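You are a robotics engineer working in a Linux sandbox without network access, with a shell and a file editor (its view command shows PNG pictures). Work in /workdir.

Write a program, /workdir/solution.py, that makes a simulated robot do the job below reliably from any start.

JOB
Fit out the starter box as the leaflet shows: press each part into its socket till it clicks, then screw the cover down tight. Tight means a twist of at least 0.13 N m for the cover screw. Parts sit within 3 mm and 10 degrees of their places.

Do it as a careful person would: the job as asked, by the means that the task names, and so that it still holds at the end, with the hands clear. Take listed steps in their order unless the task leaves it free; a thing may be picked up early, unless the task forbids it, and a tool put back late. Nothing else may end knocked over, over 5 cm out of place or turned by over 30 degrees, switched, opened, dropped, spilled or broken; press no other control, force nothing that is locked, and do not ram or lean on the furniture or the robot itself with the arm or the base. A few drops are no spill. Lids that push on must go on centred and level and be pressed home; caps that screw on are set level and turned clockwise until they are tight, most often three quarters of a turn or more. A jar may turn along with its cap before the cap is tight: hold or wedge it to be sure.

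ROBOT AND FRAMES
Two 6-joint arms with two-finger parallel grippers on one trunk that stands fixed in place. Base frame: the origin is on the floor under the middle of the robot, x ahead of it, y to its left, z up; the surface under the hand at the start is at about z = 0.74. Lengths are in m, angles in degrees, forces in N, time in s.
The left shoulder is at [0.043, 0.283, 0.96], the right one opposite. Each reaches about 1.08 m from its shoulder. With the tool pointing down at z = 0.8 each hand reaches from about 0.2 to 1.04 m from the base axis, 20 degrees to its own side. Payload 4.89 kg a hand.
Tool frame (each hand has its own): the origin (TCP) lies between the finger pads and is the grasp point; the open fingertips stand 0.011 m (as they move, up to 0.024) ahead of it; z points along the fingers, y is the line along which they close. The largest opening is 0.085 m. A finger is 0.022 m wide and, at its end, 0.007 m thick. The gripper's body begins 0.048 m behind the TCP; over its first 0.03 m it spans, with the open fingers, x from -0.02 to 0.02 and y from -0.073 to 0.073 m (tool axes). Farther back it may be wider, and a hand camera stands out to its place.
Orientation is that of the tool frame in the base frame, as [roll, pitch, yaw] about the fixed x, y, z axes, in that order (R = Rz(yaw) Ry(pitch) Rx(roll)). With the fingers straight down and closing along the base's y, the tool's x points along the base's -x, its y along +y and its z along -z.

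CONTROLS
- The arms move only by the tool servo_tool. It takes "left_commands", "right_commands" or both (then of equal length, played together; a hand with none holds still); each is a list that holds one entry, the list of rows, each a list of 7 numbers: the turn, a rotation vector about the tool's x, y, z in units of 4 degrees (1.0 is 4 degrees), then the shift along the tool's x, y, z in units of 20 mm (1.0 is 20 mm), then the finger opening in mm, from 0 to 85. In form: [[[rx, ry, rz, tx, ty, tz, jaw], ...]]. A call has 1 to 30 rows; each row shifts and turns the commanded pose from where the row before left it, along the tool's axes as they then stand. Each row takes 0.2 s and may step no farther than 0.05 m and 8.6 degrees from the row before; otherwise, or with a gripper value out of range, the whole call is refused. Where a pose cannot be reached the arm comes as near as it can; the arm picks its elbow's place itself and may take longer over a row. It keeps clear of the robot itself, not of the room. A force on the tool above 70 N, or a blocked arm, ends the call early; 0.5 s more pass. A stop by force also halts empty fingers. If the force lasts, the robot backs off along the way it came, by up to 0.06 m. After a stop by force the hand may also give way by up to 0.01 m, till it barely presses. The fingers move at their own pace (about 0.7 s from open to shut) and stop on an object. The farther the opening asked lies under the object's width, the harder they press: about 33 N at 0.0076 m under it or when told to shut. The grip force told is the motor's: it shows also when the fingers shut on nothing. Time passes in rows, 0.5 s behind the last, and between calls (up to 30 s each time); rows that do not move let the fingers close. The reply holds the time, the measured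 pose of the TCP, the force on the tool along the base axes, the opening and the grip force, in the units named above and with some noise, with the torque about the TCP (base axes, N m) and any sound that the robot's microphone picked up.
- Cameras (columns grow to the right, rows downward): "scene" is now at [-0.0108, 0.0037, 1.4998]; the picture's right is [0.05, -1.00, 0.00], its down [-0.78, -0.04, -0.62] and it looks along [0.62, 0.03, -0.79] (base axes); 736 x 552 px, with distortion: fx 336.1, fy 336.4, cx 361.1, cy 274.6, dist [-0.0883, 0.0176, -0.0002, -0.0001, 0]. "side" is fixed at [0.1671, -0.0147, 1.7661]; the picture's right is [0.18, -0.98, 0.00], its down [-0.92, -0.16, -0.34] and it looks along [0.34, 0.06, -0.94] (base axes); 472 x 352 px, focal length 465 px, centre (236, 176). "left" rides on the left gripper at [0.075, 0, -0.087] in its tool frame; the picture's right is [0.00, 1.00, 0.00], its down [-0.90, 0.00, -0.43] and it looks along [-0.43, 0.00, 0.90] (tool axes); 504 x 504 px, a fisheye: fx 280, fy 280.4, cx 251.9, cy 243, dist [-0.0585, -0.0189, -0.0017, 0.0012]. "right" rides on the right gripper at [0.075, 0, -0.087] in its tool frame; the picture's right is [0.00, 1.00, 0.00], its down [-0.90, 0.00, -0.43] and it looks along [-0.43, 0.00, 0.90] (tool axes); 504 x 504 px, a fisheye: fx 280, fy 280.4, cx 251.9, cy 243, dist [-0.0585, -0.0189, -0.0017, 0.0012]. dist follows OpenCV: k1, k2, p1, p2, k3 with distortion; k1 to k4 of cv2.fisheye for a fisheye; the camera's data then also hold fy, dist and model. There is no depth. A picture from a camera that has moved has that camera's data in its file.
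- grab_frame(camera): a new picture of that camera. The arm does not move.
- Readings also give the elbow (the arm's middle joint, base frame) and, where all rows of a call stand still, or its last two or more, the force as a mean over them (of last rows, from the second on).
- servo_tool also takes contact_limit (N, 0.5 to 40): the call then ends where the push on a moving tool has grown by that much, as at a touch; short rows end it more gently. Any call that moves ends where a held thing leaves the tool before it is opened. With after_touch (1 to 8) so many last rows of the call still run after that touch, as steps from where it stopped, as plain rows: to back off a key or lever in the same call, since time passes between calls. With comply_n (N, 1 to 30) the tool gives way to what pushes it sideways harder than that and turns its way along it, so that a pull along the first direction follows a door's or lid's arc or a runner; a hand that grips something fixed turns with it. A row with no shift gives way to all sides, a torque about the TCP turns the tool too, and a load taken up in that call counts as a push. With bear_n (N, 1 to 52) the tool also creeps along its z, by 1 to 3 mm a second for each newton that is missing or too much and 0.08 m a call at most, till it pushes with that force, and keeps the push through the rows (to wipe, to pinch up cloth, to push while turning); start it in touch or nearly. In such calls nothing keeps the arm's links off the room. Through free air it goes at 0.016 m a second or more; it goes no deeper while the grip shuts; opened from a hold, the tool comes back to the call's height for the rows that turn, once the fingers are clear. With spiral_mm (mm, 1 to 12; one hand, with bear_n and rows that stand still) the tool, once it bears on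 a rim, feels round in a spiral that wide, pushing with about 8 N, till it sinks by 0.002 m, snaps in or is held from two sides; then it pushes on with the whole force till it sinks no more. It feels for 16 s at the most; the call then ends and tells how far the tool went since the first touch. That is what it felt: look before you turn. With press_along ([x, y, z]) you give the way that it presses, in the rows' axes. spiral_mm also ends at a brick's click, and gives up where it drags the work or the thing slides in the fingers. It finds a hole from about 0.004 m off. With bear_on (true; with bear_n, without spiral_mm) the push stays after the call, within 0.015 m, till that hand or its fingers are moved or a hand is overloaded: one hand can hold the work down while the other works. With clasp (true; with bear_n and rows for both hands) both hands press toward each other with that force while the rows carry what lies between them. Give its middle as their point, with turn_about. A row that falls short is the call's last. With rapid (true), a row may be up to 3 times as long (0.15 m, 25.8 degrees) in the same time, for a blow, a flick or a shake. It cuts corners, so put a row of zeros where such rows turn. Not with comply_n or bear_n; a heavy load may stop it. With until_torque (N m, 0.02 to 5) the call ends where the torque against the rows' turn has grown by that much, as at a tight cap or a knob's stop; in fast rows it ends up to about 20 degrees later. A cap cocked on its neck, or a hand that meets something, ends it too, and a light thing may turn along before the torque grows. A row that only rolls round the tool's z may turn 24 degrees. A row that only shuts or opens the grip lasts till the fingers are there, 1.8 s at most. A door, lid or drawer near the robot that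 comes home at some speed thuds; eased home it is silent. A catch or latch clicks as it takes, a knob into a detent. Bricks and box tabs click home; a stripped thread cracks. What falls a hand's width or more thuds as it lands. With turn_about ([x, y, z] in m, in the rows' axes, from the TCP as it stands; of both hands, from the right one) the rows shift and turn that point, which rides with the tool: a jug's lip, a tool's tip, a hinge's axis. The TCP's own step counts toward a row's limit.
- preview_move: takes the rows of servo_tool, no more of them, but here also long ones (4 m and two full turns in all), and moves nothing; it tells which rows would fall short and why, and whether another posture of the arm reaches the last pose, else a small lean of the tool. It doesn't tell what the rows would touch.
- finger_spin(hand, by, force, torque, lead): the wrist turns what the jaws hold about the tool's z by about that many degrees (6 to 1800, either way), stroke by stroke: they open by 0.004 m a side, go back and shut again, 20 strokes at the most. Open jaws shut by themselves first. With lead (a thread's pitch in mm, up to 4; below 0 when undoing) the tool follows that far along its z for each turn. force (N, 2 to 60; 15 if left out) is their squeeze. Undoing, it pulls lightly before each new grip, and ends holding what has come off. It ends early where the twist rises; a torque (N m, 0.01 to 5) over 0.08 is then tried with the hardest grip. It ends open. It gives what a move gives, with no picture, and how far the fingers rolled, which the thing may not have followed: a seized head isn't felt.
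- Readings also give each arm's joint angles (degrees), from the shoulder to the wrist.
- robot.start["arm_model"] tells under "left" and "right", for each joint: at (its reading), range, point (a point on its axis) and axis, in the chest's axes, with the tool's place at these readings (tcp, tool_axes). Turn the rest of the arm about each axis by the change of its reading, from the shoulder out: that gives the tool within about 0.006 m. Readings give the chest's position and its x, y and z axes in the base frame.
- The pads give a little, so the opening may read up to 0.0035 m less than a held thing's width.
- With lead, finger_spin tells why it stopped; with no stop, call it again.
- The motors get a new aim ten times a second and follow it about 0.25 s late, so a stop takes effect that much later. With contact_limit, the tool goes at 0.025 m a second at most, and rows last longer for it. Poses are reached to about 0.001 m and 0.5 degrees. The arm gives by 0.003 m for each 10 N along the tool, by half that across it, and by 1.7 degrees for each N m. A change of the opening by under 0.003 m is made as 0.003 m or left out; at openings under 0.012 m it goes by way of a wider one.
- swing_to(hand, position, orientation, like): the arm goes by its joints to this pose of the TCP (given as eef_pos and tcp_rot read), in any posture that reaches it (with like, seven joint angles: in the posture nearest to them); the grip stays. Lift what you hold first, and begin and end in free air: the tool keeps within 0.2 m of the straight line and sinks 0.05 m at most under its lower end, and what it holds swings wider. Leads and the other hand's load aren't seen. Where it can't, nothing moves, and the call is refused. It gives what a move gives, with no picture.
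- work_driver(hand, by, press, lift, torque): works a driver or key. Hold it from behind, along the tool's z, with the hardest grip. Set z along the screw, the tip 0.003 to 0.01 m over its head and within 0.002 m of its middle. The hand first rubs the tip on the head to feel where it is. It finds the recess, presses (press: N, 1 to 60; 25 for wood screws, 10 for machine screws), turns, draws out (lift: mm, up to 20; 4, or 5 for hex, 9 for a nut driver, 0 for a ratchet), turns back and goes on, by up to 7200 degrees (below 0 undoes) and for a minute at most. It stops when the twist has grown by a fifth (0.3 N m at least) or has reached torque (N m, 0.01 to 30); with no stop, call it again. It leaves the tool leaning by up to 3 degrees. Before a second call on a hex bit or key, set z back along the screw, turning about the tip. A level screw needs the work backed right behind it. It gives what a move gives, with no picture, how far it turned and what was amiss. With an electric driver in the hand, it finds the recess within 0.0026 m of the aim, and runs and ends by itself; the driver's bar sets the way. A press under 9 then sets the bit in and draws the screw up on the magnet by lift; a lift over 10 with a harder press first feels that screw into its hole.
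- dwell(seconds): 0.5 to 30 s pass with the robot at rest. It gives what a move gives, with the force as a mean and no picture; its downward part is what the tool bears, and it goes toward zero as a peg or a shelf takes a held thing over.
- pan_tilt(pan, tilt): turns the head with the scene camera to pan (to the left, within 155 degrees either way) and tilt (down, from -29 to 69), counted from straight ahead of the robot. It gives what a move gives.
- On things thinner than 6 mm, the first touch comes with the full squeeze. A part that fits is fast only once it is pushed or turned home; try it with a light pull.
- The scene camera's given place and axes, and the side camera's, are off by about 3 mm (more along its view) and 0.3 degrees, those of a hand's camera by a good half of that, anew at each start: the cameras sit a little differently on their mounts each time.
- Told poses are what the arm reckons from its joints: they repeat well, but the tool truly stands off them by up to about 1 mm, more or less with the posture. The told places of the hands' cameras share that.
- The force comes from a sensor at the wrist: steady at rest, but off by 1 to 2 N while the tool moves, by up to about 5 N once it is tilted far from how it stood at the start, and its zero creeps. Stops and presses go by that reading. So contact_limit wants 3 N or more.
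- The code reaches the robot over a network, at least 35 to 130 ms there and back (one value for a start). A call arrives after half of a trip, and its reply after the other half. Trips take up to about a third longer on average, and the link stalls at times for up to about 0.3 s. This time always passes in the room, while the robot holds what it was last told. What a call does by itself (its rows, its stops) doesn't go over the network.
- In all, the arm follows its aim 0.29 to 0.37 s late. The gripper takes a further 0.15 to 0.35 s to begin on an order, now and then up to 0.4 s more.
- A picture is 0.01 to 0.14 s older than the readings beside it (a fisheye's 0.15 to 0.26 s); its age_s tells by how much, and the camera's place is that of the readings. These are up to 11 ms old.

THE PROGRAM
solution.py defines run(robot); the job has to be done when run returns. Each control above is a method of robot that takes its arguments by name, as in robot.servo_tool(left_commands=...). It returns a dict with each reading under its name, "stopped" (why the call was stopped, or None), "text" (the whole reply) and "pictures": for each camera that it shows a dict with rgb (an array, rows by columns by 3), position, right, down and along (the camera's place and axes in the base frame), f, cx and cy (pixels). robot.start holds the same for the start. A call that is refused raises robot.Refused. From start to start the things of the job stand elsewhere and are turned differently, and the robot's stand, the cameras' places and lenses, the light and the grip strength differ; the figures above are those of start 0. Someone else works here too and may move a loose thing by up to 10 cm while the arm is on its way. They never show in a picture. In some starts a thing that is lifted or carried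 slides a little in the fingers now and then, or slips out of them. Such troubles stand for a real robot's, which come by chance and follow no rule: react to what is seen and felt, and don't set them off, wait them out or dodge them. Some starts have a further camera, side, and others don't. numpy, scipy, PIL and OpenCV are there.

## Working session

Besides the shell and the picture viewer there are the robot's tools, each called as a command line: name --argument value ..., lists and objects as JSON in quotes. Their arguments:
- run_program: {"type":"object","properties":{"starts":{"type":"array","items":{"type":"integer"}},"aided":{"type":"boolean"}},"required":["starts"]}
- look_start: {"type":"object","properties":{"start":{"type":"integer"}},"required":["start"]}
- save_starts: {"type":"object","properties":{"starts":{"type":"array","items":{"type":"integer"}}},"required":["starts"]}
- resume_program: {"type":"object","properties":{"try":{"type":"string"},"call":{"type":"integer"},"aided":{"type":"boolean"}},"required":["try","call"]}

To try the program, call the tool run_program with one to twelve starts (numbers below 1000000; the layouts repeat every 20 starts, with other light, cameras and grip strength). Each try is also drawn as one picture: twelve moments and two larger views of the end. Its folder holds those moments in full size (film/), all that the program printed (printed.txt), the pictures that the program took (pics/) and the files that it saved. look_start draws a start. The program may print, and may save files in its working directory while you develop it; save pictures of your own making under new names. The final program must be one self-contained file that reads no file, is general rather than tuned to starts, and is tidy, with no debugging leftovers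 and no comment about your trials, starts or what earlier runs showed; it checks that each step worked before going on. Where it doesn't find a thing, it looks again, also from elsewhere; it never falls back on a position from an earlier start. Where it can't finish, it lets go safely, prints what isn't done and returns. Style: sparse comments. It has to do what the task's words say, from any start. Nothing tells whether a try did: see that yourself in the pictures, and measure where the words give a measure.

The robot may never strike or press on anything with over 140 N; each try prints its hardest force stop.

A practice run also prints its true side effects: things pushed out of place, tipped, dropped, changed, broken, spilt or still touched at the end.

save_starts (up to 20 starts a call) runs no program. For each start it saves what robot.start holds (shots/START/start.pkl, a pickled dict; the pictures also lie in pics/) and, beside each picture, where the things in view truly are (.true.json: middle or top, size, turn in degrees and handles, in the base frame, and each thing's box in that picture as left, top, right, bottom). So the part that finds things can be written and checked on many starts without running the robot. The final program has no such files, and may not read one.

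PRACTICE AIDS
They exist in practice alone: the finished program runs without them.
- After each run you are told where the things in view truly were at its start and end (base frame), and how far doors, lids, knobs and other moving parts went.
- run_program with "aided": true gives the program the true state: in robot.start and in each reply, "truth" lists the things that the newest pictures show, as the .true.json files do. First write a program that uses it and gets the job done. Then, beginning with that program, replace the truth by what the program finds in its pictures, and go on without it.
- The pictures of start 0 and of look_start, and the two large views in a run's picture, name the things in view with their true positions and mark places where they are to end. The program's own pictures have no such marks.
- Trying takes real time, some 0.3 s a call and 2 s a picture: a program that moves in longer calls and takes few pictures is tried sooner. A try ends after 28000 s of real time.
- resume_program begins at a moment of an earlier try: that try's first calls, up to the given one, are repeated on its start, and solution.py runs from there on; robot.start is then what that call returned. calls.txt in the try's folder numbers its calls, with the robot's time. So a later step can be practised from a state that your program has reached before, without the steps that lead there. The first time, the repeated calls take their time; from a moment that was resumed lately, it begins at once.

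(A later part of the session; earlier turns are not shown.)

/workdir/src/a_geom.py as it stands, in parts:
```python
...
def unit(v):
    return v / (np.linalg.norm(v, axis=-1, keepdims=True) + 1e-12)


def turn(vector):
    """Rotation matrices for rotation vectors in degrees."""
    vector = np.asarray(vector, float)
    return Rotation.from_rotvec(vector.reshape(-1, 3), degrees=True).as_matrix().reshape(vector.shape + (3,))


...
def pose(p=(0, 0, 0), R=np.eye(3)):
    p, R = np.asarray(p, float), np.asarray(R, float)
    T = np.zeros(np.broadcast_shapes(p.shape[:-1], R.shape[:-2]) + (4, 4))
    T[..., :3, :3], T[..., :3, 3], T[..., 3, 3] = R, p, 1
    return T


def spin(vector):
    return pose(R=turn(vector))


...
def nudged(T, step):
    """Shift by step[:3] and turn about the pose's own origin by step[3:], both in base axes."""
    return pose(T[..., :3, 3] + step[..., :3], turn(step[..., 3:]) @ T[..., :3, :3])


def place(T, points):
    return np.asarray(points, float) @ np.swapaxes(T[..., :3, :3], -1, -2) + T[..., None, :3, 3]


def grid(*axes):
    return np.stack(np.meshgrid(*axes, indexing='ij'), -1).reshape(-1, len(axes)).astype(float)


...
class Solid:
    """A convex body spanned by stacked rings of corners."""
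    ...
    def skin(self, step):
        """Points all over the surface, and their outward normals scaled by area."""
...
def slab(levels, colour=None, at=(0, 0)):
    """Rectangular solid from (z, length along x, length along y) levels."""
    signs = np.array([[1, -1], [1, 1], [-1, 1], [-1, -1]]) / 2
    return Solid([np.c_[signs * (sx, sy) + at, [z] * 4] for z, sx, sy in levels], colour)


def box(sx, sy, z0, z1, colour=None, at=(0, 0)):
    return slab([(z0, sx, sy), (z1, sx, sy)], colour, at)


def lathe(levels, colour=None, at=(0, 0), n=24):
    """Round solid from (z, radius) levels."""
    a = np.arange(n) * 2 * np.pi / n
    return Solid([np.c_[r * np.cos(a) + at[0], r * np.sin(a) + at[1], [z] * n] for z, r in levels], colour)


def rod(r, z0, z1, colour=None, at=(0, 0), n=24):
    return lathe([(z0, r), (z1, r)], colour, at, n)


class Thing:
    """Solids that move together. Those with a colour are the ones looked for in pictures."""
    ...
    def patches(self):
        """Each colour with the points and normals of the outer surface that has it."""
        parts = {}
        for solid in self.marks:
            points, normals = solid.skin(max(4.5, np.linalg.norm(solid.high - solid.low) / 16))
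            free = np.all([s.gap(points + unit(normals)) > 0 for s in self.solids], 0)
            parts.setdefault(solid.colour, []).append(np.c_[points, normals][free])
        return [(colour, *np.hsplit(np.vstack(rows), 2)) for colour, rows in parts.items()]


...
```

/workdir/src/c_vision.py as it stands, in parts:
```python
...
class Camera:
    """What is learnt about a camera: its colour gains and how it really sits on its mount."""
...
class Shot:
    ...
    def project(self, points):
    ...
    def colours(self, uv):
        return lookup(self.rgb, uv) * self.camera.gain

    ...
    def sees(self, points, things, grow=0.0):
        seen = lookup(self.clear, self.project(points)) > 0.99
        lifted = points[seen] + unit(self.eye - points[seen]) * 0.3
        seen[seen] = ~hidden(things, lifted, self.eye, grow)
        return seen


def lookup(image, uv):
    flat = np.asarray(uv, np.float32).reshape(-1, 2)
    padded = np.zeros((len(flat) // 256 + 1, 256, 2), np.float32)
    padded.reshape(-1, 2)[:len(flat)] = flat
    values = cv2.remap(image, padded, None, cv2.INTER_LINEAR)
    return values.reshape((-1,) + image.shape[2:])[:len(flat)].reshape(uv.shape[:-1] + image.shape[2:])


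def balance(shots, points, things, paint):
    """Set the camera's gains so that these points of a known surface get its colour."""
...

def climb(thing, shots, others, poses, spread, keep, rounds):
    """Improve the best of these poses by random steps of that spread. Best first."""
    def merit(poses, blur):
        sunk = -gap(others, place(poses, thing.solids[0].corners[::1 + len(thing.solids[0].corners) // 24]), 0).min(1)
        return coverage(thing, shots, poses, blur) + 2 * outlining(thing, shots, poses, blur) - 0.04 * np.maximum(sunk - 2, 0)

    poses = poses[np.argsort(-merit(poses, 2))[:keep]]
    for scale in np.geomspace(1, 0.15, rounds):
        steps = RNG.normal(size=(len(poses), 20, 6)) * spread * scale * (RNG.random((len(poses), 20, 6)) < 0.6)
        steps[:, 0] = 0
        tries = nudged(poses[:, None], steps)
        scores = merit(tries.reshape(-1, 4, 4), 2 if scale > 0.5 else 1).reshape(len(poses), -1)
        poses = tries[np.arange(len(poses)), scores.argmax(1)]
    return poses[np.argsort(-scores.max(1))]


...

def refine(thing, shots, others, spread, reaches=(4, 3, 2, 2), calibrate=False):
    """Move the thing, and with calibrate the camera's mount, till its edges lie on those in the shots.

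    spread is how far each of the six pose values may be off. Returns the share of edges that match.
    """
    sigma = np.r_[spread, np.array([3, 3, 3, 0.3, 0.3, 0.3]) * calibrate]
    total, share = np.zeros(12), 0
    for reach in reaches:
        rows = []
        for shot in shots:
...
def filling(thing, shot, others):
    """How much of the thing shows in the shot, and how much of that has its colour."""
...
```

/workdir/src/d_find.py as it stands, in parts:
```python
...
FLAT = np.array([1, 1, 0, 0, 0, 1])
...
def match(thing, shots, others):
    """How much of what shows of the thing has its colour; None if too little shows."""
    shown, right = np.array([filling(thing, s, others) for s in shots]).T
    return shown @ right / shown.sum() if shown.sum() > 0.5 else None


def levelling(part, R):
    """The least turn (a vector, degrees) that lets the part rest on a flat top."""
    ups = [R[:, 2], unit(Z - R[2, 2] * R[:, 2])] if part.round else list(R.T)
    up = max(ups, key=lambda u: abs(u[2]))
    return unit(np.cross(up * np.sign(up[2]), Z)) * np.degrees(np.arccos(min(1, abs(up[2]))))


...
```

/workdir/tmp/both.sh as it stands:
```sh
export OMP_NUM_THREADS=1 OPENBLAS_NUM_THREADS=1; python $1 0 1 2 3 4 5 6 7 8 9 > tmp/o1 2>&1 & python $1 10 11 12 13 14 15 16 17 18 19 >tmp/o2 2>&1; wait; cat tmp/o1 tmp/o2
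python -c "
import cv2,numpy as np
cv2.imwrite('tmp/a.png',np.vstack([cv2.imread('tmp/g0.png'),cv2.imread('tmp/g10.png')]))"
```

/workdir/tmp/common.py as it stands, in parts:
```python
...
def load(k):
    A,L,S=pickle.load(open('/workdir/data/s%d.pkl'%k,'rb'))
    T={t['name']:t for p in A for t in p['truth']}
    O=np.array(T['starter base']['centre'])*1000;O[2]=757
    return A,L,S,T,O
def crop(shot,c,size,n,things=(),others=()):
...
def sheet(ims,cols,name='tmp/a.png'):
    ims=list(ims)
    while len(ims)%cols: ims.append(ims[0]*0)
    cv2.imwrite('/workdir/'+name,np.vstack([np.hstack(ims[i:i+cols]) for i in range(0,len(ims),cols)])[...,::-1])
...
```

View /workdir/tmp/a.png

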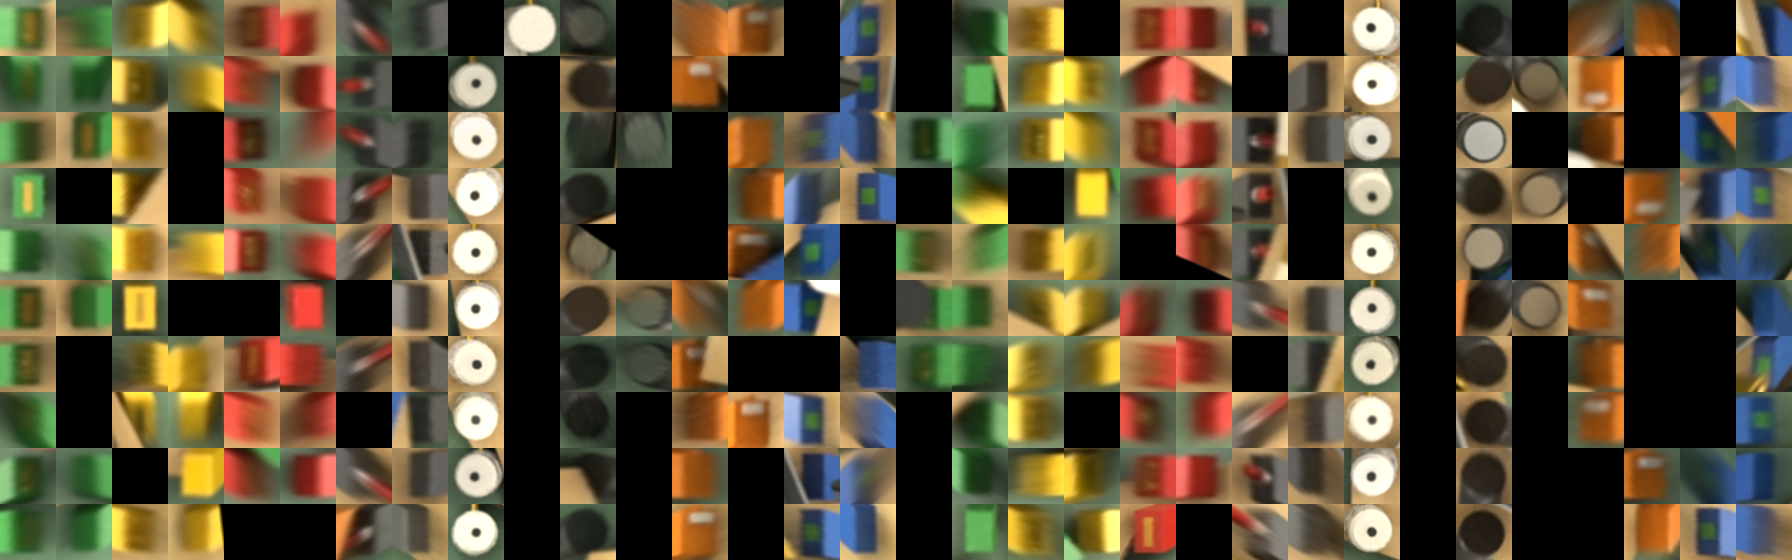

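```bash
cd /workdir && cat > src/b_model.py <<'E'

# ---------------------------------------------------------------- the kit
# The base's and the board's origin is the middle of the base, on the board's top.

TABLE, FLOOR, POST = -17, 12, 72
CLIPS = [(-44.6, 58.2), (-15.2, 58.2)]
CRADLES = [(25, -262), (25, -316)]
HOLDERS = [(-47, 147), (-47, -155)]
HOLES = [(0, 98), (0, -98)]


def socket(sx, sy, rim, colour, at):
    return [box(sx + 6.6, sy + 6.6, FLOOR, rim, colour, at), box(sx + 0.6, sy + 0.6, rim, rim + 0.05, 'pcb', at)]


def ring(r, colour, at):
    return [rod(r + 3.7, FLOOR, 22, colour, at, 32), rod(r + 0.4, 22, 22.05, 'pcb', at, 32)]


def base_solids():
    solids = [box(124, 214, 0, FLOOR, 'pcb'), box(138, 228, 0, FLOOR - 1)]
    for side in (-1, 1):
        solids += [box(3, 220, FLOOR, 22, 'white', (63.5 * side, 0)), box(130, 3, FLOOR, 22, 'white', (0, 108.5 * side))]
        for x, y in CLIPS:
            solids += [box(21, 9, FLOOR, 26, at=(x, y + 19.5 * side)), box(12, 3, FLOOR, 24, at=(x, y + 27.3 * side))]
    for at in HOLES:
        solids += [rod(6.3, FLOOR, 56, None, at, 12), rod(6.3, 56, POST, 'brass', at)]
    for y, colour in ((10, 'red'), (-18, 'yellow'), (-46, 'green')):
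        solids += socket(20, 14, 20, colour, (-34, y))
    solids += socket(30, 16, 21, 'grey', (-33, -77)) + socket(36, 18, 21, 'grey', (30, -74))
    return solids + [box(38.3, 28.6, FLOOR, 21, 'grey', (28, -38))] + ring(17, 'white', (30, 64)) + ring(20, 'grey', (30, 10))


def board_solids():
    solids = [box(240, 700, TABLE, 0, 'wood', (25, 0)), box(900, 1500, TABLE - 30, TABLE, at=(50, 0)), box(144, 234, 0, 6)]
    solids += [box(900, 50, TABLE, 900, at=(50, -725)), box(50, 1500, TABLE, 900, at=(465, 0))]
    solids += [rod(7.5, 0, 15, None, at, 12) for at in HOLDERS]
    return solids + [box(6, 20, 0, 9, at=(x + dx, y)) for dx in (-17, 17) for x, y in CRADLES]


def leaflet_solids():
    def level(z):
        front = 185 * z / 265 - 96
        return [(96, -210, z), (96, 210, z), (front, 210, z), (front, -210, z)]

    return [Solid([level(0), level(265)], 'white')]


def plug(sx, sy, height, colour):
    return slab([(-height / 2, sx - 1.6, sy - 1.6), (0.8 - height / 2, sx, sy), (height / 2, sx, sy)], colour)


def badge(x, sx, sy, z, beside, contrast):
    """Points on the mark at a part's top end, points beside it, and the least contrast between them."""
    mark = grid(x + np.linspace(-sx, sx, 7) / 2, np.linspace(-sy, sy, 3) / 2, [z])
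    return mark, (mark + np.c_[beside, [0] * len(beside)][:, None]).reshape(-1, 3) if beside else None, contrast


HALF_TURN = spin([0 * Z, 180 * Z])
FULL_TURN = spin(np.arange(0, 360, 15)[:, None] * Z)
FLIPS = spin([0 * X, 180 * X])


class Part(Thing):
    """A loose thing, drawn upright about the middle of its first solid, by which it is gripped.

    The body is what its pose is fitted by, the trim tells its ends and sides apart. seat is its place in the base's
    frame, twins are the turns that leave it alike, lean is how far the tool may lean when putting it there.
    """

    def __init__(self, name, body, seat, twins, trim=(), mark=None, lean=2):
        super().__init__(name, [*body, *trim])
        self.body, self.trim = Thing(name, body), Thing(name, trim) if trim else None
        self.seat, self.twins, self.mark, self.lean = seat, twins, mark, lean
        self.half, self.round = body[0].high, len(body[0].rings[0]) > 4
        self.seated = False


def fuses():
    body = [rod(7, -13, 13, 'cream'), rod(7, 13, 25.5, 'brass'), rod(7, -25.5, -13, 'brass')]
    twins = (FULL_TURN[:, None] @ FLIPS).reshape(-1, 4, 4)
    return [Part('fuse', body, pose((*at, 23), turn(90 * X)), twins, lean=17) for at in CLIPS]


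def plugs():
    def part(name, body, x, y, twins, trim=(), mark=None):
        return Part(name, [body], pose((x, y, FLOOR + body.high[2])), twins, trim, mark)

    def jumper(colour, y, contrast):
        return part(colour + ' jumper', plug(20, 14, 24, colour), -34, y, HALF_TURN,
                    mark=badge(0, 10, 1.5, 12, [(0, 4.3), (0, -4.3)], contrast))

    keyed = HALF_TURN[:1]
    switch = lathe([(-14, 19.2), (-13.2, 19.9), (2, 19.9), (10, 18.4), (14, 14.5)], 'white', n=48)
    nipple = rod(2.5, 20, 32, 'brass', n=8).at(pose((0, 0, -4), turn(-90 * Y)))
    can = lathe([(-26, 16.2), (-25.2, 17), (26, 17)], 'black', n=24)
    return [jumper('green', -46, 0.2), jumper('yellow', -18, 0.1), jumper('red', 10, 0.2),
            part('breaker', plug(30, 16, 30, 'grey'), -33, -77, HALF_TURN, [rod(4, 17, 23, 'red', n=12)]),
            part('air switch', switch, 30, 10, keyed, [nipple], badge(0, 3, 3, 14, [(0, 9), (0, -9), (9, 0), (-9, 0)], 0.4)),
            part('capacitor', can, 30, 64, FULL_TURN, mark=badge(0, 16, 16, 26, [], 0.8)),
            part('relay', plug(28, 22, 36, 'orange'), 29.7, -38, keyed, [box(3.5, 4, -18, 18, 'orange', (-15.75, 0))],
                 badge(-8.5, 3, 8, 18, [(8.5, 0), (15, 0)], 0.3)),
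            part('surge module', plug(36, 18, 42, 'blue'), 30, -74, HALF_TURN, mark=badge(0, 6, 7, 21, [(12, 0), (-12, 0)], 0.3))]


def cover():
    body = [box(70, 18, -10, 10, 'white'), box(220, 130, -62, -10, 'white'), box(227, 137, -72, -62, 'grey')]
    body += [rod(4, -10, -9.9, 'grey', (y, x), 12) for x, y in HOLES]
    return Part('cover', body, pose((0, 0, 86), turn(90 * Z)), HALF_TURN)


def screws():
    return [Part('screw', [rod(10.7, -6, 6, 'black')], pose((*at, 90)), FULL_TURN, [rod(3, -22, -6, 'white', n=8)], lean=50)
            for at in HOLES]
E
cat > tmp/v.py <<'E'
exec(open('tmp/common.py').read())
ims=[]
for k in (0,18,1,7):
    A,L,S,T,O=load(k)
    c=T['starter cover'] if 'starter cover' in T else None
    print(k,[(np.array(t['centre'])*1000-O,t['yaw'],t['tilt']) for t in L[0]['truth'] if t['name']=='starter cover'])
    ims+=[L[0]['rgb'],L[1]['rgb'],L[2]['rgb'],A[-1]['rgb'][24:528,116:620]]
sheet([cv2.resize(i,(400,400),interpolation=cv2.INTER_AREA) for i in ims],4)
E
python tmp/v.py
```

```text
0 [(array([ 30., 287.,  41.]), 4.0, 0)]
18 [(array([ 16., 254.,  41.]), 0.0, 0)]
1 [(array([ 25., 245.,  41.]), 0.0, 0)]
7 [(array([ 25., 245.,  41.]), 0.0, 0)]
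```

View /workdir/tmp/a.png

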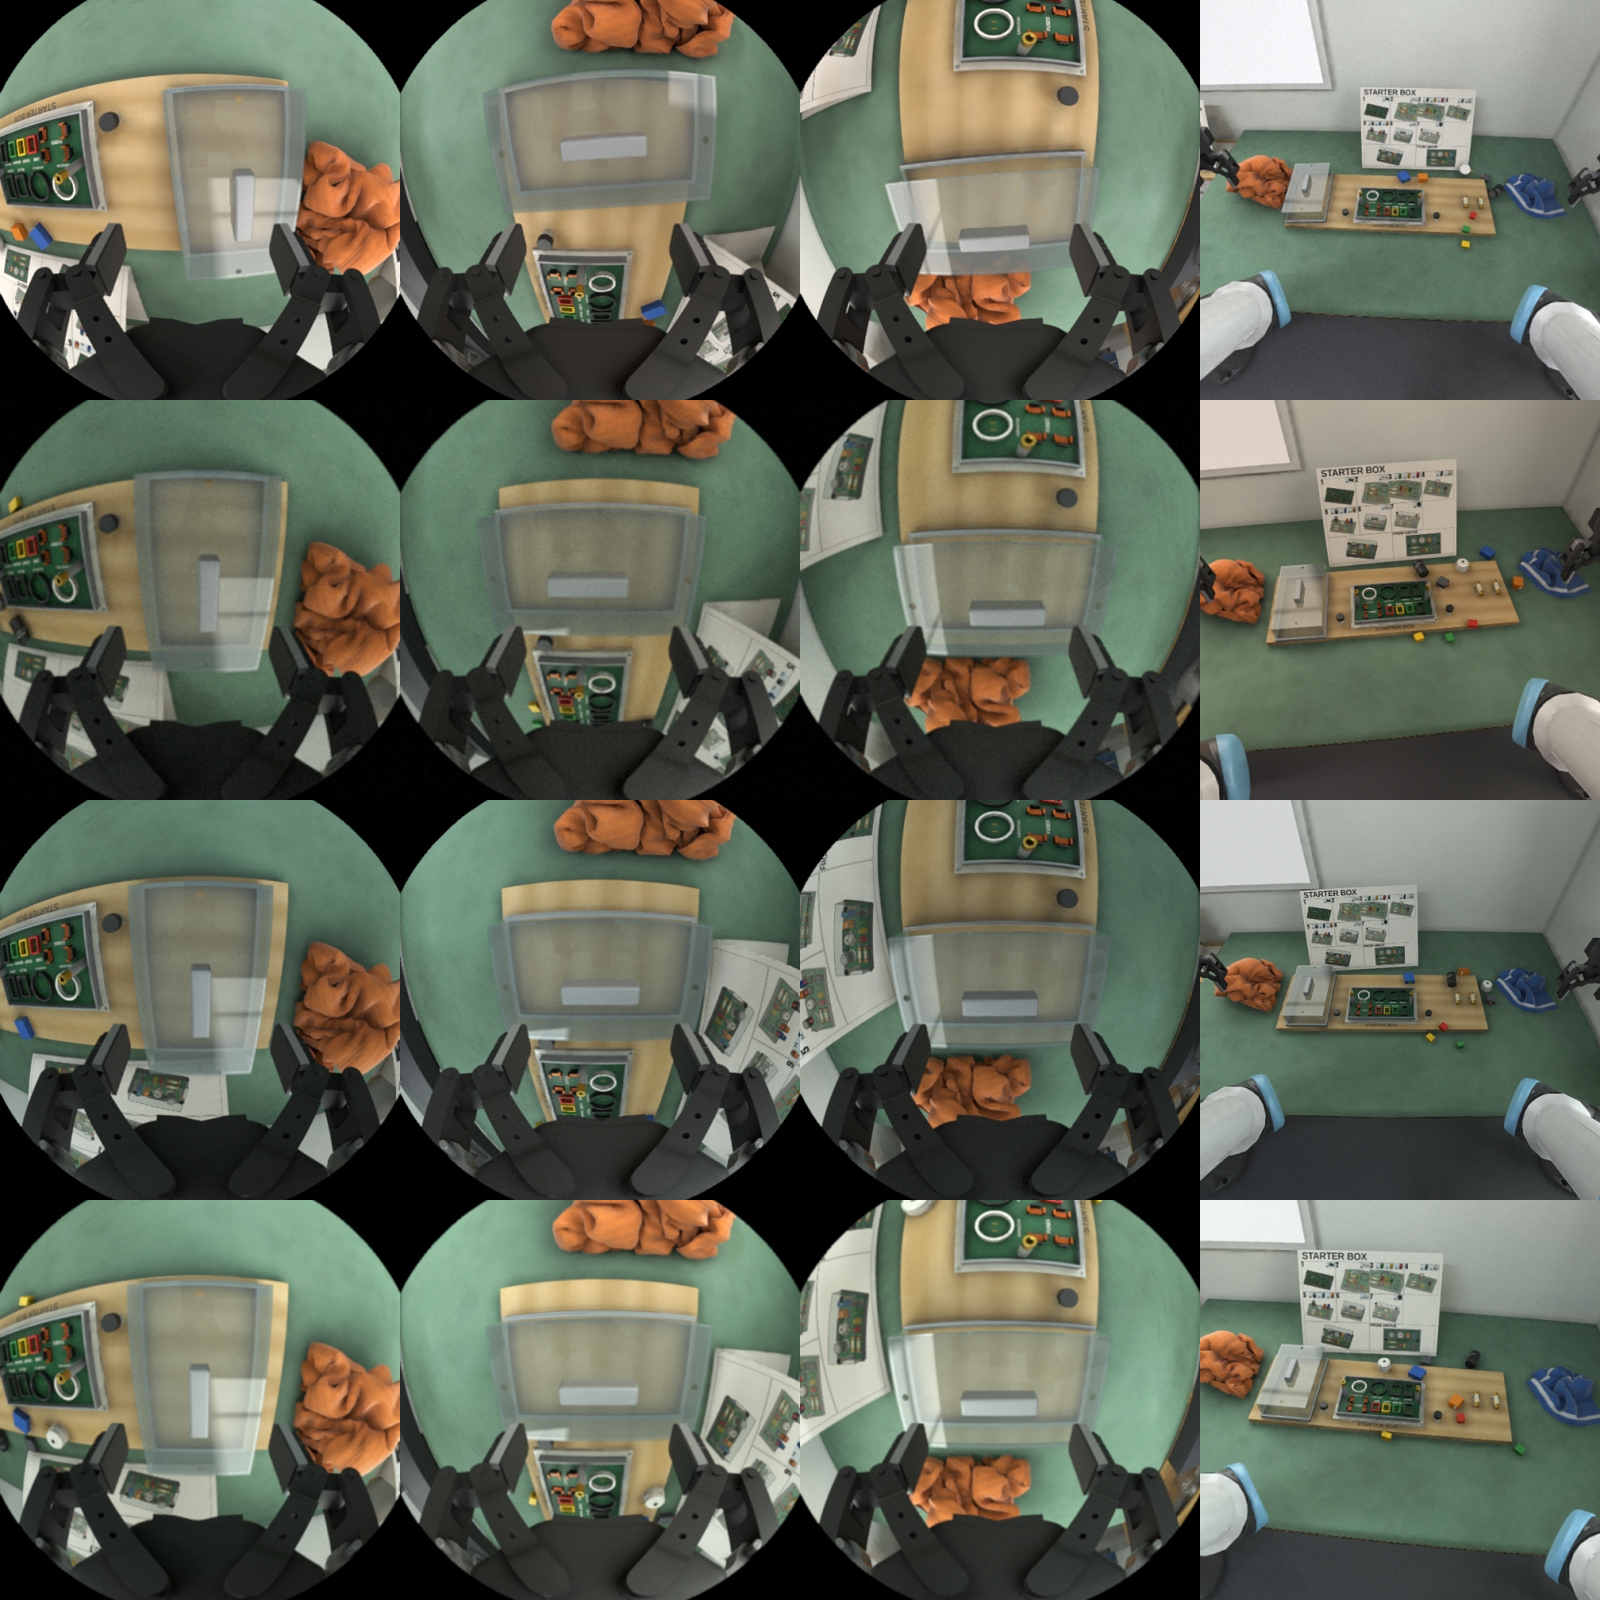

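```bash
cd /workdir && cat > tmp/v.py <<'E'
exec(open('tmp/common.py').read())
cals=pickle.load(open('tmp/cals.pkl','rb'))
for k in range(1,18,2):
    A,L,S,T,O=load(k); cam=Camera(); cam.mount,cam.gain,B=cals[k,1]
    shots=[Shot(p,cam,True) for p in L[:3]]
    top=place(B,grid(25+np.linspace(-25,25,5),245+np.linspace(-5,5,3),[82]))
    side=place(B,grid(25+np.linspace(-25,25,5),[254],[68,72,76]))
    plate=place(B,grid([-30,-10],[215,275],[62]))
    sc=Shot(A[-1],Camera()); g=lambda P:np.median(lookup(sc.rgb,sc.project(P)),0)
    tab=g(grid(np.arange(250,350,10),np.arange(-200,200,20),[740])); wood=g(place(B,grid(np.arange(-80,130,10),np.arange(-240,-130,10),[0])))
    print(k,[np.median(s.colours(s.project(top)),0).round() for s in shots],np.median(shots[1].colours(shots[1].project(side)),0).round(),np.median(shots[0].colours(shots[0].project(plate)),0).round(),'|',(tab*GROUNDS['wood']/wood).round())
E
python tmp/v.py
```

```text
1 [array([211., 208., 194.], dtype=float32), array([203., 202., 189.], dtype=float32), array([193., 189., 177.], dtype=float32)] [168. 158. 141.] [170. 160. 127.] | [111. 138. 111.]
3 [array([230., 223., 208.], dtype=float32), array([195., 190., 178.], dtype=float32), array([207., 201., 188.], dtype=float32)] [156. 144. 127.] [180. 163. 127.] | [117. 147. 118.]
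5 [array([224., 220., 202.], dtype=float32), array([184., 180., 167.], dtype=float32), array([214., 209., 194.], dtype=float32)] [157. 145. 127.] [184. 170. 133.] | [111. 138. 111.]
7 [array([231., 225., 204.], dtype=float32), array([215., 210., 191.], dtype=float32), array([231., 224., 205.], dtype=float32)] [180. 168. 145.] [186. 171. 132.] | [114. 144. 116.]
9 [array([210., 208., 192.], dtype=float32), array([192., 192., 178.], dtype=float32), array([199., 197., 184.], dtype=float32)] [156. 147. 129.] [172. 162. 127.] | [104. 131. 102.]
11 [array([223., 220., 199.], dtype=float32), array([214., 211., 191.], dtype=float32), array([215., 212., 192.], dtype=float32)] [167. 157. 134.] [192. 178. 136.] | [110. 137. 110.]
13 [array([249., 241., 222.], dtype=float32), array([220., 214., 197.], dtype=float32), array([203., 197., 181.], dtype=float32)] [194. 180. 156.] [193. 177. 137.] | [114. 143. 113.]
15 [array([225., 216., 200.], dtype=float32), array([196., 190., 176.], dtype=float32), array([203., 197., 182.], dtype=float32)] [168. 156. 139.] [179. 165. 131.] | [119. 148. 121.]
17 [array([208., 201., 182.], dtype=float32), array([205., 198., 181.], dtype=float32), array([212., 206., 187.], dtype=float32)] [169. 157. 134.] [172. 158. 123.] | [119. 146. 116.]
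```

```bash
cd /workdir && python - <<'E'
import re
s=open('src/b_model.py').read()
s=s.replace("box(220, 130, -62, -10, 'white'), box(227, 137, -72, -62, 'grey')]","box(220, 130, -62, -10, 'clear'), box(227, 137, -72, -62, 'clear')]").replace("rod(4, -10, -9.9, 'grey', (y, x), 12)","rod(4, -10, -9.9, 'clear', (y, x), 12)")
open('src/b_model.py','w').write(s)
s=open('src/a_geom.py').read()
s=s.replace("        for solid in self.marks:\n            points, normals = solid.skin(max(4.5","        for solid in (s for s in self.marks if s.colour != 'clear'):\n            points, normals = solid.skin(max(4.5")
open('src/a_geom.py','w').write(s)
s=open('src/d_find.py').read()
s+='''

def scan(thing, shots, reach, step, yaw, spread=FLAT):
    """Find a big thing that stands flat within reach (x, y) and yaw of its present pose."""
    steps = grid(*(np.arange(-r, r + 1, step) for r in reach), [0], [0], [0], np.linspace(-yaw, yaw, 1 + 2 * int(yaw / 10 + 0.9)))
    thing.T = climb(thing, shots, [], nudged(thing.T, steps), spread * [step, step, step / 2, 3, 3, 4], 8, 14)[0]


def evidence(part, T, shots, others):
    """How much the shots speak for the part's top mark and trim being where pose T has them; 0 if out of sight."""
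    votes = [(0, 0.15)]
    for shot in shots:
        if part.trim:
            part.trim.T = part.body.T = T
            shown, right = filling(part.trim, shot, others + [part.body])
            votes.append((2 * right - 0.8, shown))
        if part.mark:
            mark, beside, least = part.mark
            facing = unit(shot.eye - T[:3, 3]) @ T[:3, 2]
            if facing > 0.3 and shot.sees(place(T, mark), others, -1).mean() > 0.9:
                here = shot.colours(shot.project(place(T, mark))).mean(0)
                if beside is None:
                    contrast = np.log(here / PAINTS['black'][0] / (0.45 + 0.55 * max(T[2, 2], 0))).mean() * 1.7
                else:
                    there = np.median(shot.colours(shot.project(place(T, beside))), 0)
                    contrast = np.linalg.norm(np.log((here + 20) / (there + 20)))
                votes.append((min(contrast / least - 1, 1.5), 2 * facing ** 2))
    vote, weight = np.array(votes).T
    return vote @ weight / weight.sum()


def orient(part, shots, others):
    """Of the poses that the body leaves open, take the one that the marks show."""
    if part.mark or part.trim:
        turns = spin(np.arange(0, 360, 5)[:, None] * Z) if part.round and len(part.twins) == 1 else HALF_TURN
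        poses = (part.T @ FLIPS[:, None] @ turns).reshape(-1, 4, 4)
        part.T = max(poses, key=lambda T: evidence(part, T, shots, others))


def settle(part, shots, others):
    """Make the pose exact, and level if the shots allow it. Returns the share of edges that match."""
    share = refine(part, shots, others, [2, 2, 2, 4, 4, 4])
    free, levels = part.T, levelling(part, part.T[:3, :3])
    if np.linalg.norm(levels) < 8:
        part.T = nudged(free, np.r_[0, 0, 0, levels])
        level_share = refine(part, shots, others, [2, 2, 2, 0, 0, 4])
        if level_share > 0.92 * share or np.linalg.norm(levels) < 2.5:
            return level_share
        part.T = free
    return share
'''
open('src/d_find.py','w').write(s)
E
cat > tmp/t10.py <<'E'
exec(open('tmp/common.py').read())
cals=pickle.load(open('tmp/cals.pkl','rb'))
yaw=lambda T:np.degrees(np.arctan2(T[1,0],T[0,0]))
for k in map(int,sys.argv[1:]):
    A,L,S,T,O=load(k); t0=time.time()
    sc=[Shot(A[-1],Camera())]
    balance(sc,grid(np.arange(260,380,10),np.arange(-200,200,20),[740]),[],'table')
    board=Thing('board',board_solids(),pose((600,50,757)))
    scan(board,sc,(160,240),20,20); e0=board.T[:3,3]-O
    sh=refine(board,sc,[],[5,5,0,0,0,1])
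    s='%2d board %s %s %.1f %.2f m%.2f'%(k,e0[:2].round(),(board.T[:3,3]-O)[:2].round(1),yaw(board.T),sh,filling(board,sc[0],[])[1])
    lf=T['starter box leaflet']; leaf=Thing('leaflet',leaflet_solids(),board.T@pose((290,0,TABLE)))
    scan(leaf,sc,(45,135),15,10); err=lambda:((leaf.T[:2,3]-np.array(lf['centre'][:2])*1000).round(),round(yaw(leaf.T)-lf['yaw']-90,1))
    s+=' leaf %s %s'%err(); refine(leaf,sc,[],[8,8,0,0,0,2]); s+=' %s %s'%err()
    cam=Camera(); cam.mount,cam.gain,B=cals[k,0]; sh=refine(leaf,[Shot(p,cam,True) for p in A[:11]],[],[8,8,0,0,0,2],(8,6,4,3,2)); s+=' %s %s'%err()+' %.2f'%sh
    cam=Camera(); cam.mount,cam.gain,B=cals[k,1]; shots=[Shot(p,cam,True) for p in L[:3]]
    c=cover(); c.T=B@pose((25+40,245-30,72),turn(12*Z)); scan(c,shots,(110,110),10,30); sh=settle(c,shots,[])
    ct=[t for p in L for t in p['truth'] if t['name']=='starter cover'][0]
    s+=' cover %s %.1f %.2f m%.2f'%((c.T[:3,3]-np.array(ct['centre'])*1000-[0,0,31]).round(1),yaw(c.T)-ct['yaw'],sh,match(c,shots,[]))
    print(s,'%.0fs'%(time.time()-t0),flush=True)
E
bash tmp/both.sh tmp/t10.py
```

```text
 0 board [ 0. -2.] [-4.5  1.5] 0.2 0.66 m0.72 leaf [17. -5.] -1.6 [16. -6.] -0.4 [12.  2.] -0.2 0.35 cover [  1.6 -22.4  -1.4] 0.2 0.17 m0.93 1s
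 1 board [-1. -1.] [-4.5  2.3] -0.3 0.58 m0.69 leaf [12. -8.] -4.0 [12. -2.] -4.0 [3. 0.] 0.1 0.48 cover [  5.8 -31.1  -0.5] 26.2 0.12 m0.90 1s
 2 board [  1. -16.] [ -1.2 -15.4] 0.1 0.70 m0.67 leaf [-44.  -7.] 0.6 [-44.  -7.] 0.4 [-45.   1.] 0.5 0.35 cover [ 9.7 25.5  1.9] -23.1 0.09 m0.94 1s
 3 board [-6.  1.] [-6.9  0.9] 0.1 0.57 m0.66 leaf [-5. -1.] 0.2 [-6. -1.] -0.2 [ 1. -0.] -0.3 0.53 cover [-0.2  0.3 -2.6] -0.2 0.47 m0.91 1s
 4 board [ 0. -2.] [-0.9 -4.9] 0.2 0.61 m0.59 leaf [-52.  -3.] -0.4 [-51.  -5.] -0.1 [-50.   0.] 1.1 0.20 cover [ 0.1 -0.2 -2.3] -0.2 0.46 m0.92 1s
 5 board [ 13. -12.] [ 14.5 -10.3] -0.0 0.44 m0.67 leaf [31. -4.] -1.5 [27. -4.] -0.4 [17.  0.] -0.4 0.42 cover [-0.3  0.6 -2.7] 0.1 0.50 m0.91 1s
 6 board [-1. -9.] [-3.4 -5.7] -0.2 0.67 m0.62 leaf [-46.  -5.] -1.5 [-44.   3.] -2.4 [-45.  -2.] -1.0 0.25 cover [-0.1 -0.1 -2.2] 0.3 0.48 m0.92 1s
 7 board [-1. -8.] [-2.7 -5.2] -0.2 0.70 m0.65 leaf [-43.  -4.] -0.4 [-43.   3.] -1.2 [-44.   0.] -2.1 0.24 cover [ 0.5  0.5 -2.1] 0.1 0.50 m0.97 1s
 8 board [19. -9.] [22.9 -7. ] -1.1 0.32 m0.61 leaf [106.  -6.] 9.2 [111.  -8.] 10.2 [113.  -1.] 11.8 0.12 cover [ 8.1 29.   1.1] -23.7 0.12 m0.93 1s
 9 board [  4. -11.] [ 2.8 -7.3] -0.2 0.70 m0.60 leaf [16. -2.] 2.7 [16. -1.] 2.6 [7. 4.] 3.4 0.35 cover [ 0.6  0.7 -2.2] 0.2 0.47 m0.85 1s
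10 board [  5. -20.] [  2.8 -17. ] 0.1 0.68 m0.64 leaf [ 12. -12.] 3.4 [ 14. -15.] 3.3 [ 7. -3.] 3.3 0.30 cover [-0.1  0.2 -2.4] -0.1 0.40 m0.82 1s
11 board [ 3. -6.] [ 2.5 -6.3] 0.1 0.72 m0.67 leaf [15.  6.] 2.9 [12. 13.] 2.3 [ 6. 12.] 1.9 0.33 cover [ 0.2 -0.1 -2.1] -0.2 0.50 m0.97 1s
12 board [  3. -19.] [ -0.3 -21.8] 0.1 0.63 m0.65 leaf [  6. -11.] 0.4 [  4. -11.] -0.2 [3. 1.] -0.0 0.66 cover [ 16.4 -26.    0.8] 37.2 0.11 m0.86 1s
13 board [ 6. -4.] [3.5 6.7] 0.1 0.84 m0.61 leaf [-41.   3.] 1.2 [-43.  -1.] 2.0 [-51.   0.] 2.0 0.28 cover [-0.1 -0.6 -2.2] -0.2 0.49 m0.95 1s
14 board [3. 8.] [1.3 4.2] 0.1 0.81 m0.65 leaf [ 6. -0.] 0.6 [5. 0.] 0.1 [ 2. -0.] 0.2 0.74 cover [16.8 26.1  0.1] -29.9 0.09 m0.90 1s
15 board [3. 8.] [-1.8  5.5] 0.0 0.67 m0.61 leaf [3. 1.] 0.4 [0. 3.] -0.2 [2. 0.] 0.5 0.52 cover [ 0.7  0.3 -2.4] -0.0 0.47 m0.93 1s
16 board [ -3. -10.] [ -5.2 -13. ] 0.1 0.67 m0.65 leaf [17. -2.] -0.3 [14. -2.] -0.7 [14.  1.] 0.1 0.44 cover [ 0.4  1.2 -2.1] -0.1 0.48 m0.92 1s
17 board [-2.  2.] [-3.2  2.3] 0.3 0.67 m0.67 leaf [8. 4.] 4.0 [5. 4.] 3.6 [ 3. -0.] 0.4 0.48 cover [ 0.2  0.4 -1.3] -0.2 0.51 m0.97 1s
18 board [ 6. -6.] [ 2.3 -0.7] 0.0 0.75 m0.63 leaf [ 9. -8.] -0.4 [ 7. -8.] -0.4 [2. 1.] -0.4 0.66 cover [ 21.7 -25.    0.6] 45.3 0.11 m0.86 1s
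19 board [-1.  8.] [-1.1  3.6] 0.0 0.72 m0.61 leaf [8. 8.] 3.1 [3. 8.] 3.1 [2. 5.] 0.5 0.40 cover [-0.1  0.5 -1.4] -0.0 0.52 m0.86 1s
```

```bash
cd /workdir && python - <<'E'
s=open('src/c_vision.py').read()
s=s.replace("def climb(thing, shots, others, poses, spread, keep, rounds):","def climb(thing, shots, others, poses, spread, keep, rounds, blur=2):")
s=s.replace("poses = poses[np.argsort(-merit(poses, 2))[:keep]]","poses = poses[np.argsort(-np.concatenate([merit(poses[i:i + 600], blur) for i in range(0, len(poses), 600)]))[:keep]]")
s=s.replace("2 if scale > 0.5 else 1)","blur if scale > 0.5 else blur / 2)")
open('src/c_vision.py','w').write(s)
s=open('src/d_find.py').read()
a=s.index('def scan'); b=s.index('def evidence')
s=s[:a]+'''def scan(thing, shots, reach, step, spread=FLAT, calibrate=False):
    """Find a big thing that stands within reach (x, y, yaw) of its present pose. Returns the share of edges that match."""
    xs, ys, yaws = (np.linspace(-r, r, 1 + int(2 * r / s)) for r, s in zip(reach, (step, step, 6)))
    poses = nudged(thing.T, grid(xs, ys, [0], [0], [0], yaws))
    poses = climb(thing, shots, [], poses, spread * [step, step, step / 2, 3, 3, 4], 24, 12, 5)
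    results = []
    for thing.T in climb(thing, shots, [], poses, spread * [3, 3, 2, 1, 1, 1], 3, 8):
        results.append((refine(thing, shots, [], spread * [3, 3, 2, 1, 1, 1], (6, 4, 3, 2)), thing.T))
    share, thing.T = max(results, key=lambda r: r[0])
    return share


'''+s[b:]
s=s.replace(", calibrate=False):\n    \"\"\"Find a big","):\n    \"\"\"Find a big")
open('src/d_find.py','w').write(s)
s=open('src/b_model.py').read()
s=s.replace("    return [Solid([level(0), level(265)], 'white')]","    return [Solid([level(0), level(265)], 'white'), box(30, 420, -1, 0, 'table', (-111, 0))]")
open('src/b_model.py','w').write(s)
E
cat > tmp/t10.py <<'E'
exec(open('tmp/common.py').read())
cals=pickle.load(open('tmp/cals.pkl','rb'))
yaw=lambda T:np.degrees(np.arctan2(T[1,0],T[0,0]))
ims=[]
for k in map(int,sys.argv[1:]):
    A,L,S,T,O=load(k); t0=time.time()
    sc=[Shot(A[-1],Camera())]
    balance(sc,grid(np.arange(260,380,10),np.arange(-200,200,20),[740]),[],'table')
    board=Thing('board',board_solids(),pose((600,50,757)))
    sh=scan(board,sc,(160,240,18),20)
    s='%2d board %s %.1f %.2f'%(k,(board.T[:3,3]-O)[:2].round(1),yaw(board.T),sh)
    lf=T['starter box leaflet']; leaf=Thing('leaflet',leaflet_solids(),board.T@pose((290,0,TABLE)))
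    err=lambda:((leaf.T[:2,3]-np.array(lf['centre'][:2])*1000).round(),round(yaw(leaf.T)-lf['yaw']-90,1))
    scan(leaf,sc,(45,135,10),15); s+=' leaf %s %s'%err()
    cam=Camera(); cam.mount,cam.gain,B=cals[k,0]; shots=[Shot(p,cam,True) for p in A[:11]]
    sh=scan(leaf,shots,(30,30,6),10); s+=' %s %s'%err()+' %.2f'%sh
    if k%10<4:
        leaf.T=pose(np.r_[np.array(lf['centre'][:2])*1000,740],turn(Z*(lf['yaw']+90)))
        ims+=[crop(x,place(leaf.T,[[-60,0,50]])[0],600,400,[leaf]) for x in (sc[0],shots[5])]
    cam=Camera(); cam.mount,cam.gain,B=cals[k,1]; shots=[Shot(p,cam,True) for p in L[:3]]
    c=cover(); c.T=B@pose((25+40,245-30,72),turn(12*Z)); scan(c,shots,(110,110,30),10); sh=settle(c,shots,[])
    ct=[t for p in L for t in p['truth'] if t['name']=='starter cover'][0]
    s+=' cover %s %.1f %.2f m%.2f'%((c.T[:3,3]-np.array(ct['centre'])*1000-[0,0,31]).round(1),yaw(c.T)-ct['yaw'],sh,match(c,shots,[]))
    print(s,'%.0fs'%(time.time()-t0),flush=True)
sheet(ims,4,'tmp/g%s.png'%sys.argv[1])
E
bash tmp/both.sh tmp/t10.py
```

```text
 0 board [-4.3  1.4] 0.2 0.66 leaf [-2. -2.] 0.1 [1. 2.] 0.0 0.32 cover [  1.6 -22.4  -1.4] 0.2 0.17 m0.93 4s
 1 board [-4.5  1.7] -0.3 0.57 leaf [-4. -2.] -0.6 [3. 0.] 0.1 0.32 cover [  5.9 -30.1  -1.4] 26.2 0.12 m0.90 4s
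 2 board [ -1.1 -15.5] 0.1 0.70 leaf [ 2. -4.] 0.3 [2. 2.] 0.5 0.32 cover [10.2 25.9  2. ] -22.7 0.09 m0.93 4s
 3 board [-6.9  0.5] 0.1 0.57 leaf [-6. -1.] -0.2 [ 1. -0.] -0.2 0.36 cover [-0.2  0.2 -2.6] -0.2 0.47 m0.91 4s
 4 board [-0.8  2.7] 0.2 0.61 leaf [-1.  1.] -0.2 [ 2. -1.] -0.3 0.39 cover [ 0.1 -0.2 -2.3] -0.2 0.46 m0.92 4s
 5 board [ 14.5 -10.3] -0.0 0.45 leaf [ 9. -3.] -0.0 [ 3. -0.] 0.4 0.35 cover [-0.3  0.6 -2.7] 0.1 0.50 m0.91 4s
 6 board [-3.4  2.9] -0.2 0.72 leaf [-0. -0.] -0.8 [3. 0.] -0.1 0.31 cover [-0.1 -0.1 -2.2] 0.3 0.48 m0.92 4s
 7 board [-2.5  4. ] -0.2 0.77 leaf [1. 1.] -0.6 [1. 1.] -0.0 0.36 cover [ 0.5  0.5 -2.1] 0.1 0.50 m0.97 4s
 8 board [12.9 -7.3] -0.2 0.49 leaf [138. -13.] -1.6 [32.  3.] -0.3 0.30 cover [10.2 27.   2.5] -24.2 0.11 m0.92 4s
 9 board [2.9 0.3] -0.1 0.78 leaf [16.  6.] 2.6 [ 2. -1.] -0.5 0.38 cover [ 20.6 -16.7   2.2] 56.1 0.08 m0.87 4s
10 board [ 2.9 -9.3] 0.1 0.77 leaf [  7. -13.] 0.4 [ 2. -0.] 0.1 0.36 cover [-0.1  0.2 -2.3] -0.0 0.40 m0.82 4s
11 board [ 2.5 -1.7] 0.1 0.66 leaf [13. 12.] 2.9 [2. 1.] -0.5 0.38 cover [ 0.2 -0.1 -2.1] -0.2 0.50 m0.97 4s
12 board [ -0.1 -21.6] 0.1 0.63 leaf [  5. -11.] 0.0 [3. 1.] -0.0 0.35 cover [ 17.8 -23.6   0.3] 44.5 0.11 m0.86 4s
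13 board [3.6 6. ] 0.1 0.82 leaf [8. 6.] -0.6 [ 3. -1.] -0.6 0.37 cover [-0.1 -0.6 -2.2] -0.2 0.49 m0.95 4s
14 board [1.3 4.3] 0.1 0.81 leaf [5. 0.] 0.2 [ 2. -0.] 0.2 0.39 cover [16.1 23.1 -0.5] -22.9 0.10 m0.90 4s
15 board [-1.5  6.7] -0.0 0.66 leaf [1. 3.] -0.3 [ 1. 16.] 0.4 0.32 cover [ 0.7  0.3 -2.4] -0.0 0.47 m0.93 4s
16 board [-5.2  1.4] 0.2 0.73 leaf [-4. -0.] -0.2 [ 3. -0.] -0.4 0.38 cover [ 0.4  1.2 -2.1] -0.1 0.49 m0.92 4s
17 board [-3.1  2.1] 0.3 0.68 leaf [-2. -0.] 0.3 [ 3. -0.] 0.3 0.26 cover [ 0.2  0.4 -1.3] -0.2 0.50 m0.97 4s
18 board [ 2.3 -1.3] 0.0 0.74 leaf [ 9. -7.] -1.8 [2. 1.] -0.5 0.44 cover [ 29.8 -24.   -1.9] 50.0 0.13 m0.87 4s
19 board [-1.1  3.9] 0.0 0.72 leaf [7. 8.] 4.4 [1. 1.] 0.5 0.30 cover [-0.1  0.5 -1.4] -0.0 0.52 m0.86 4s
```

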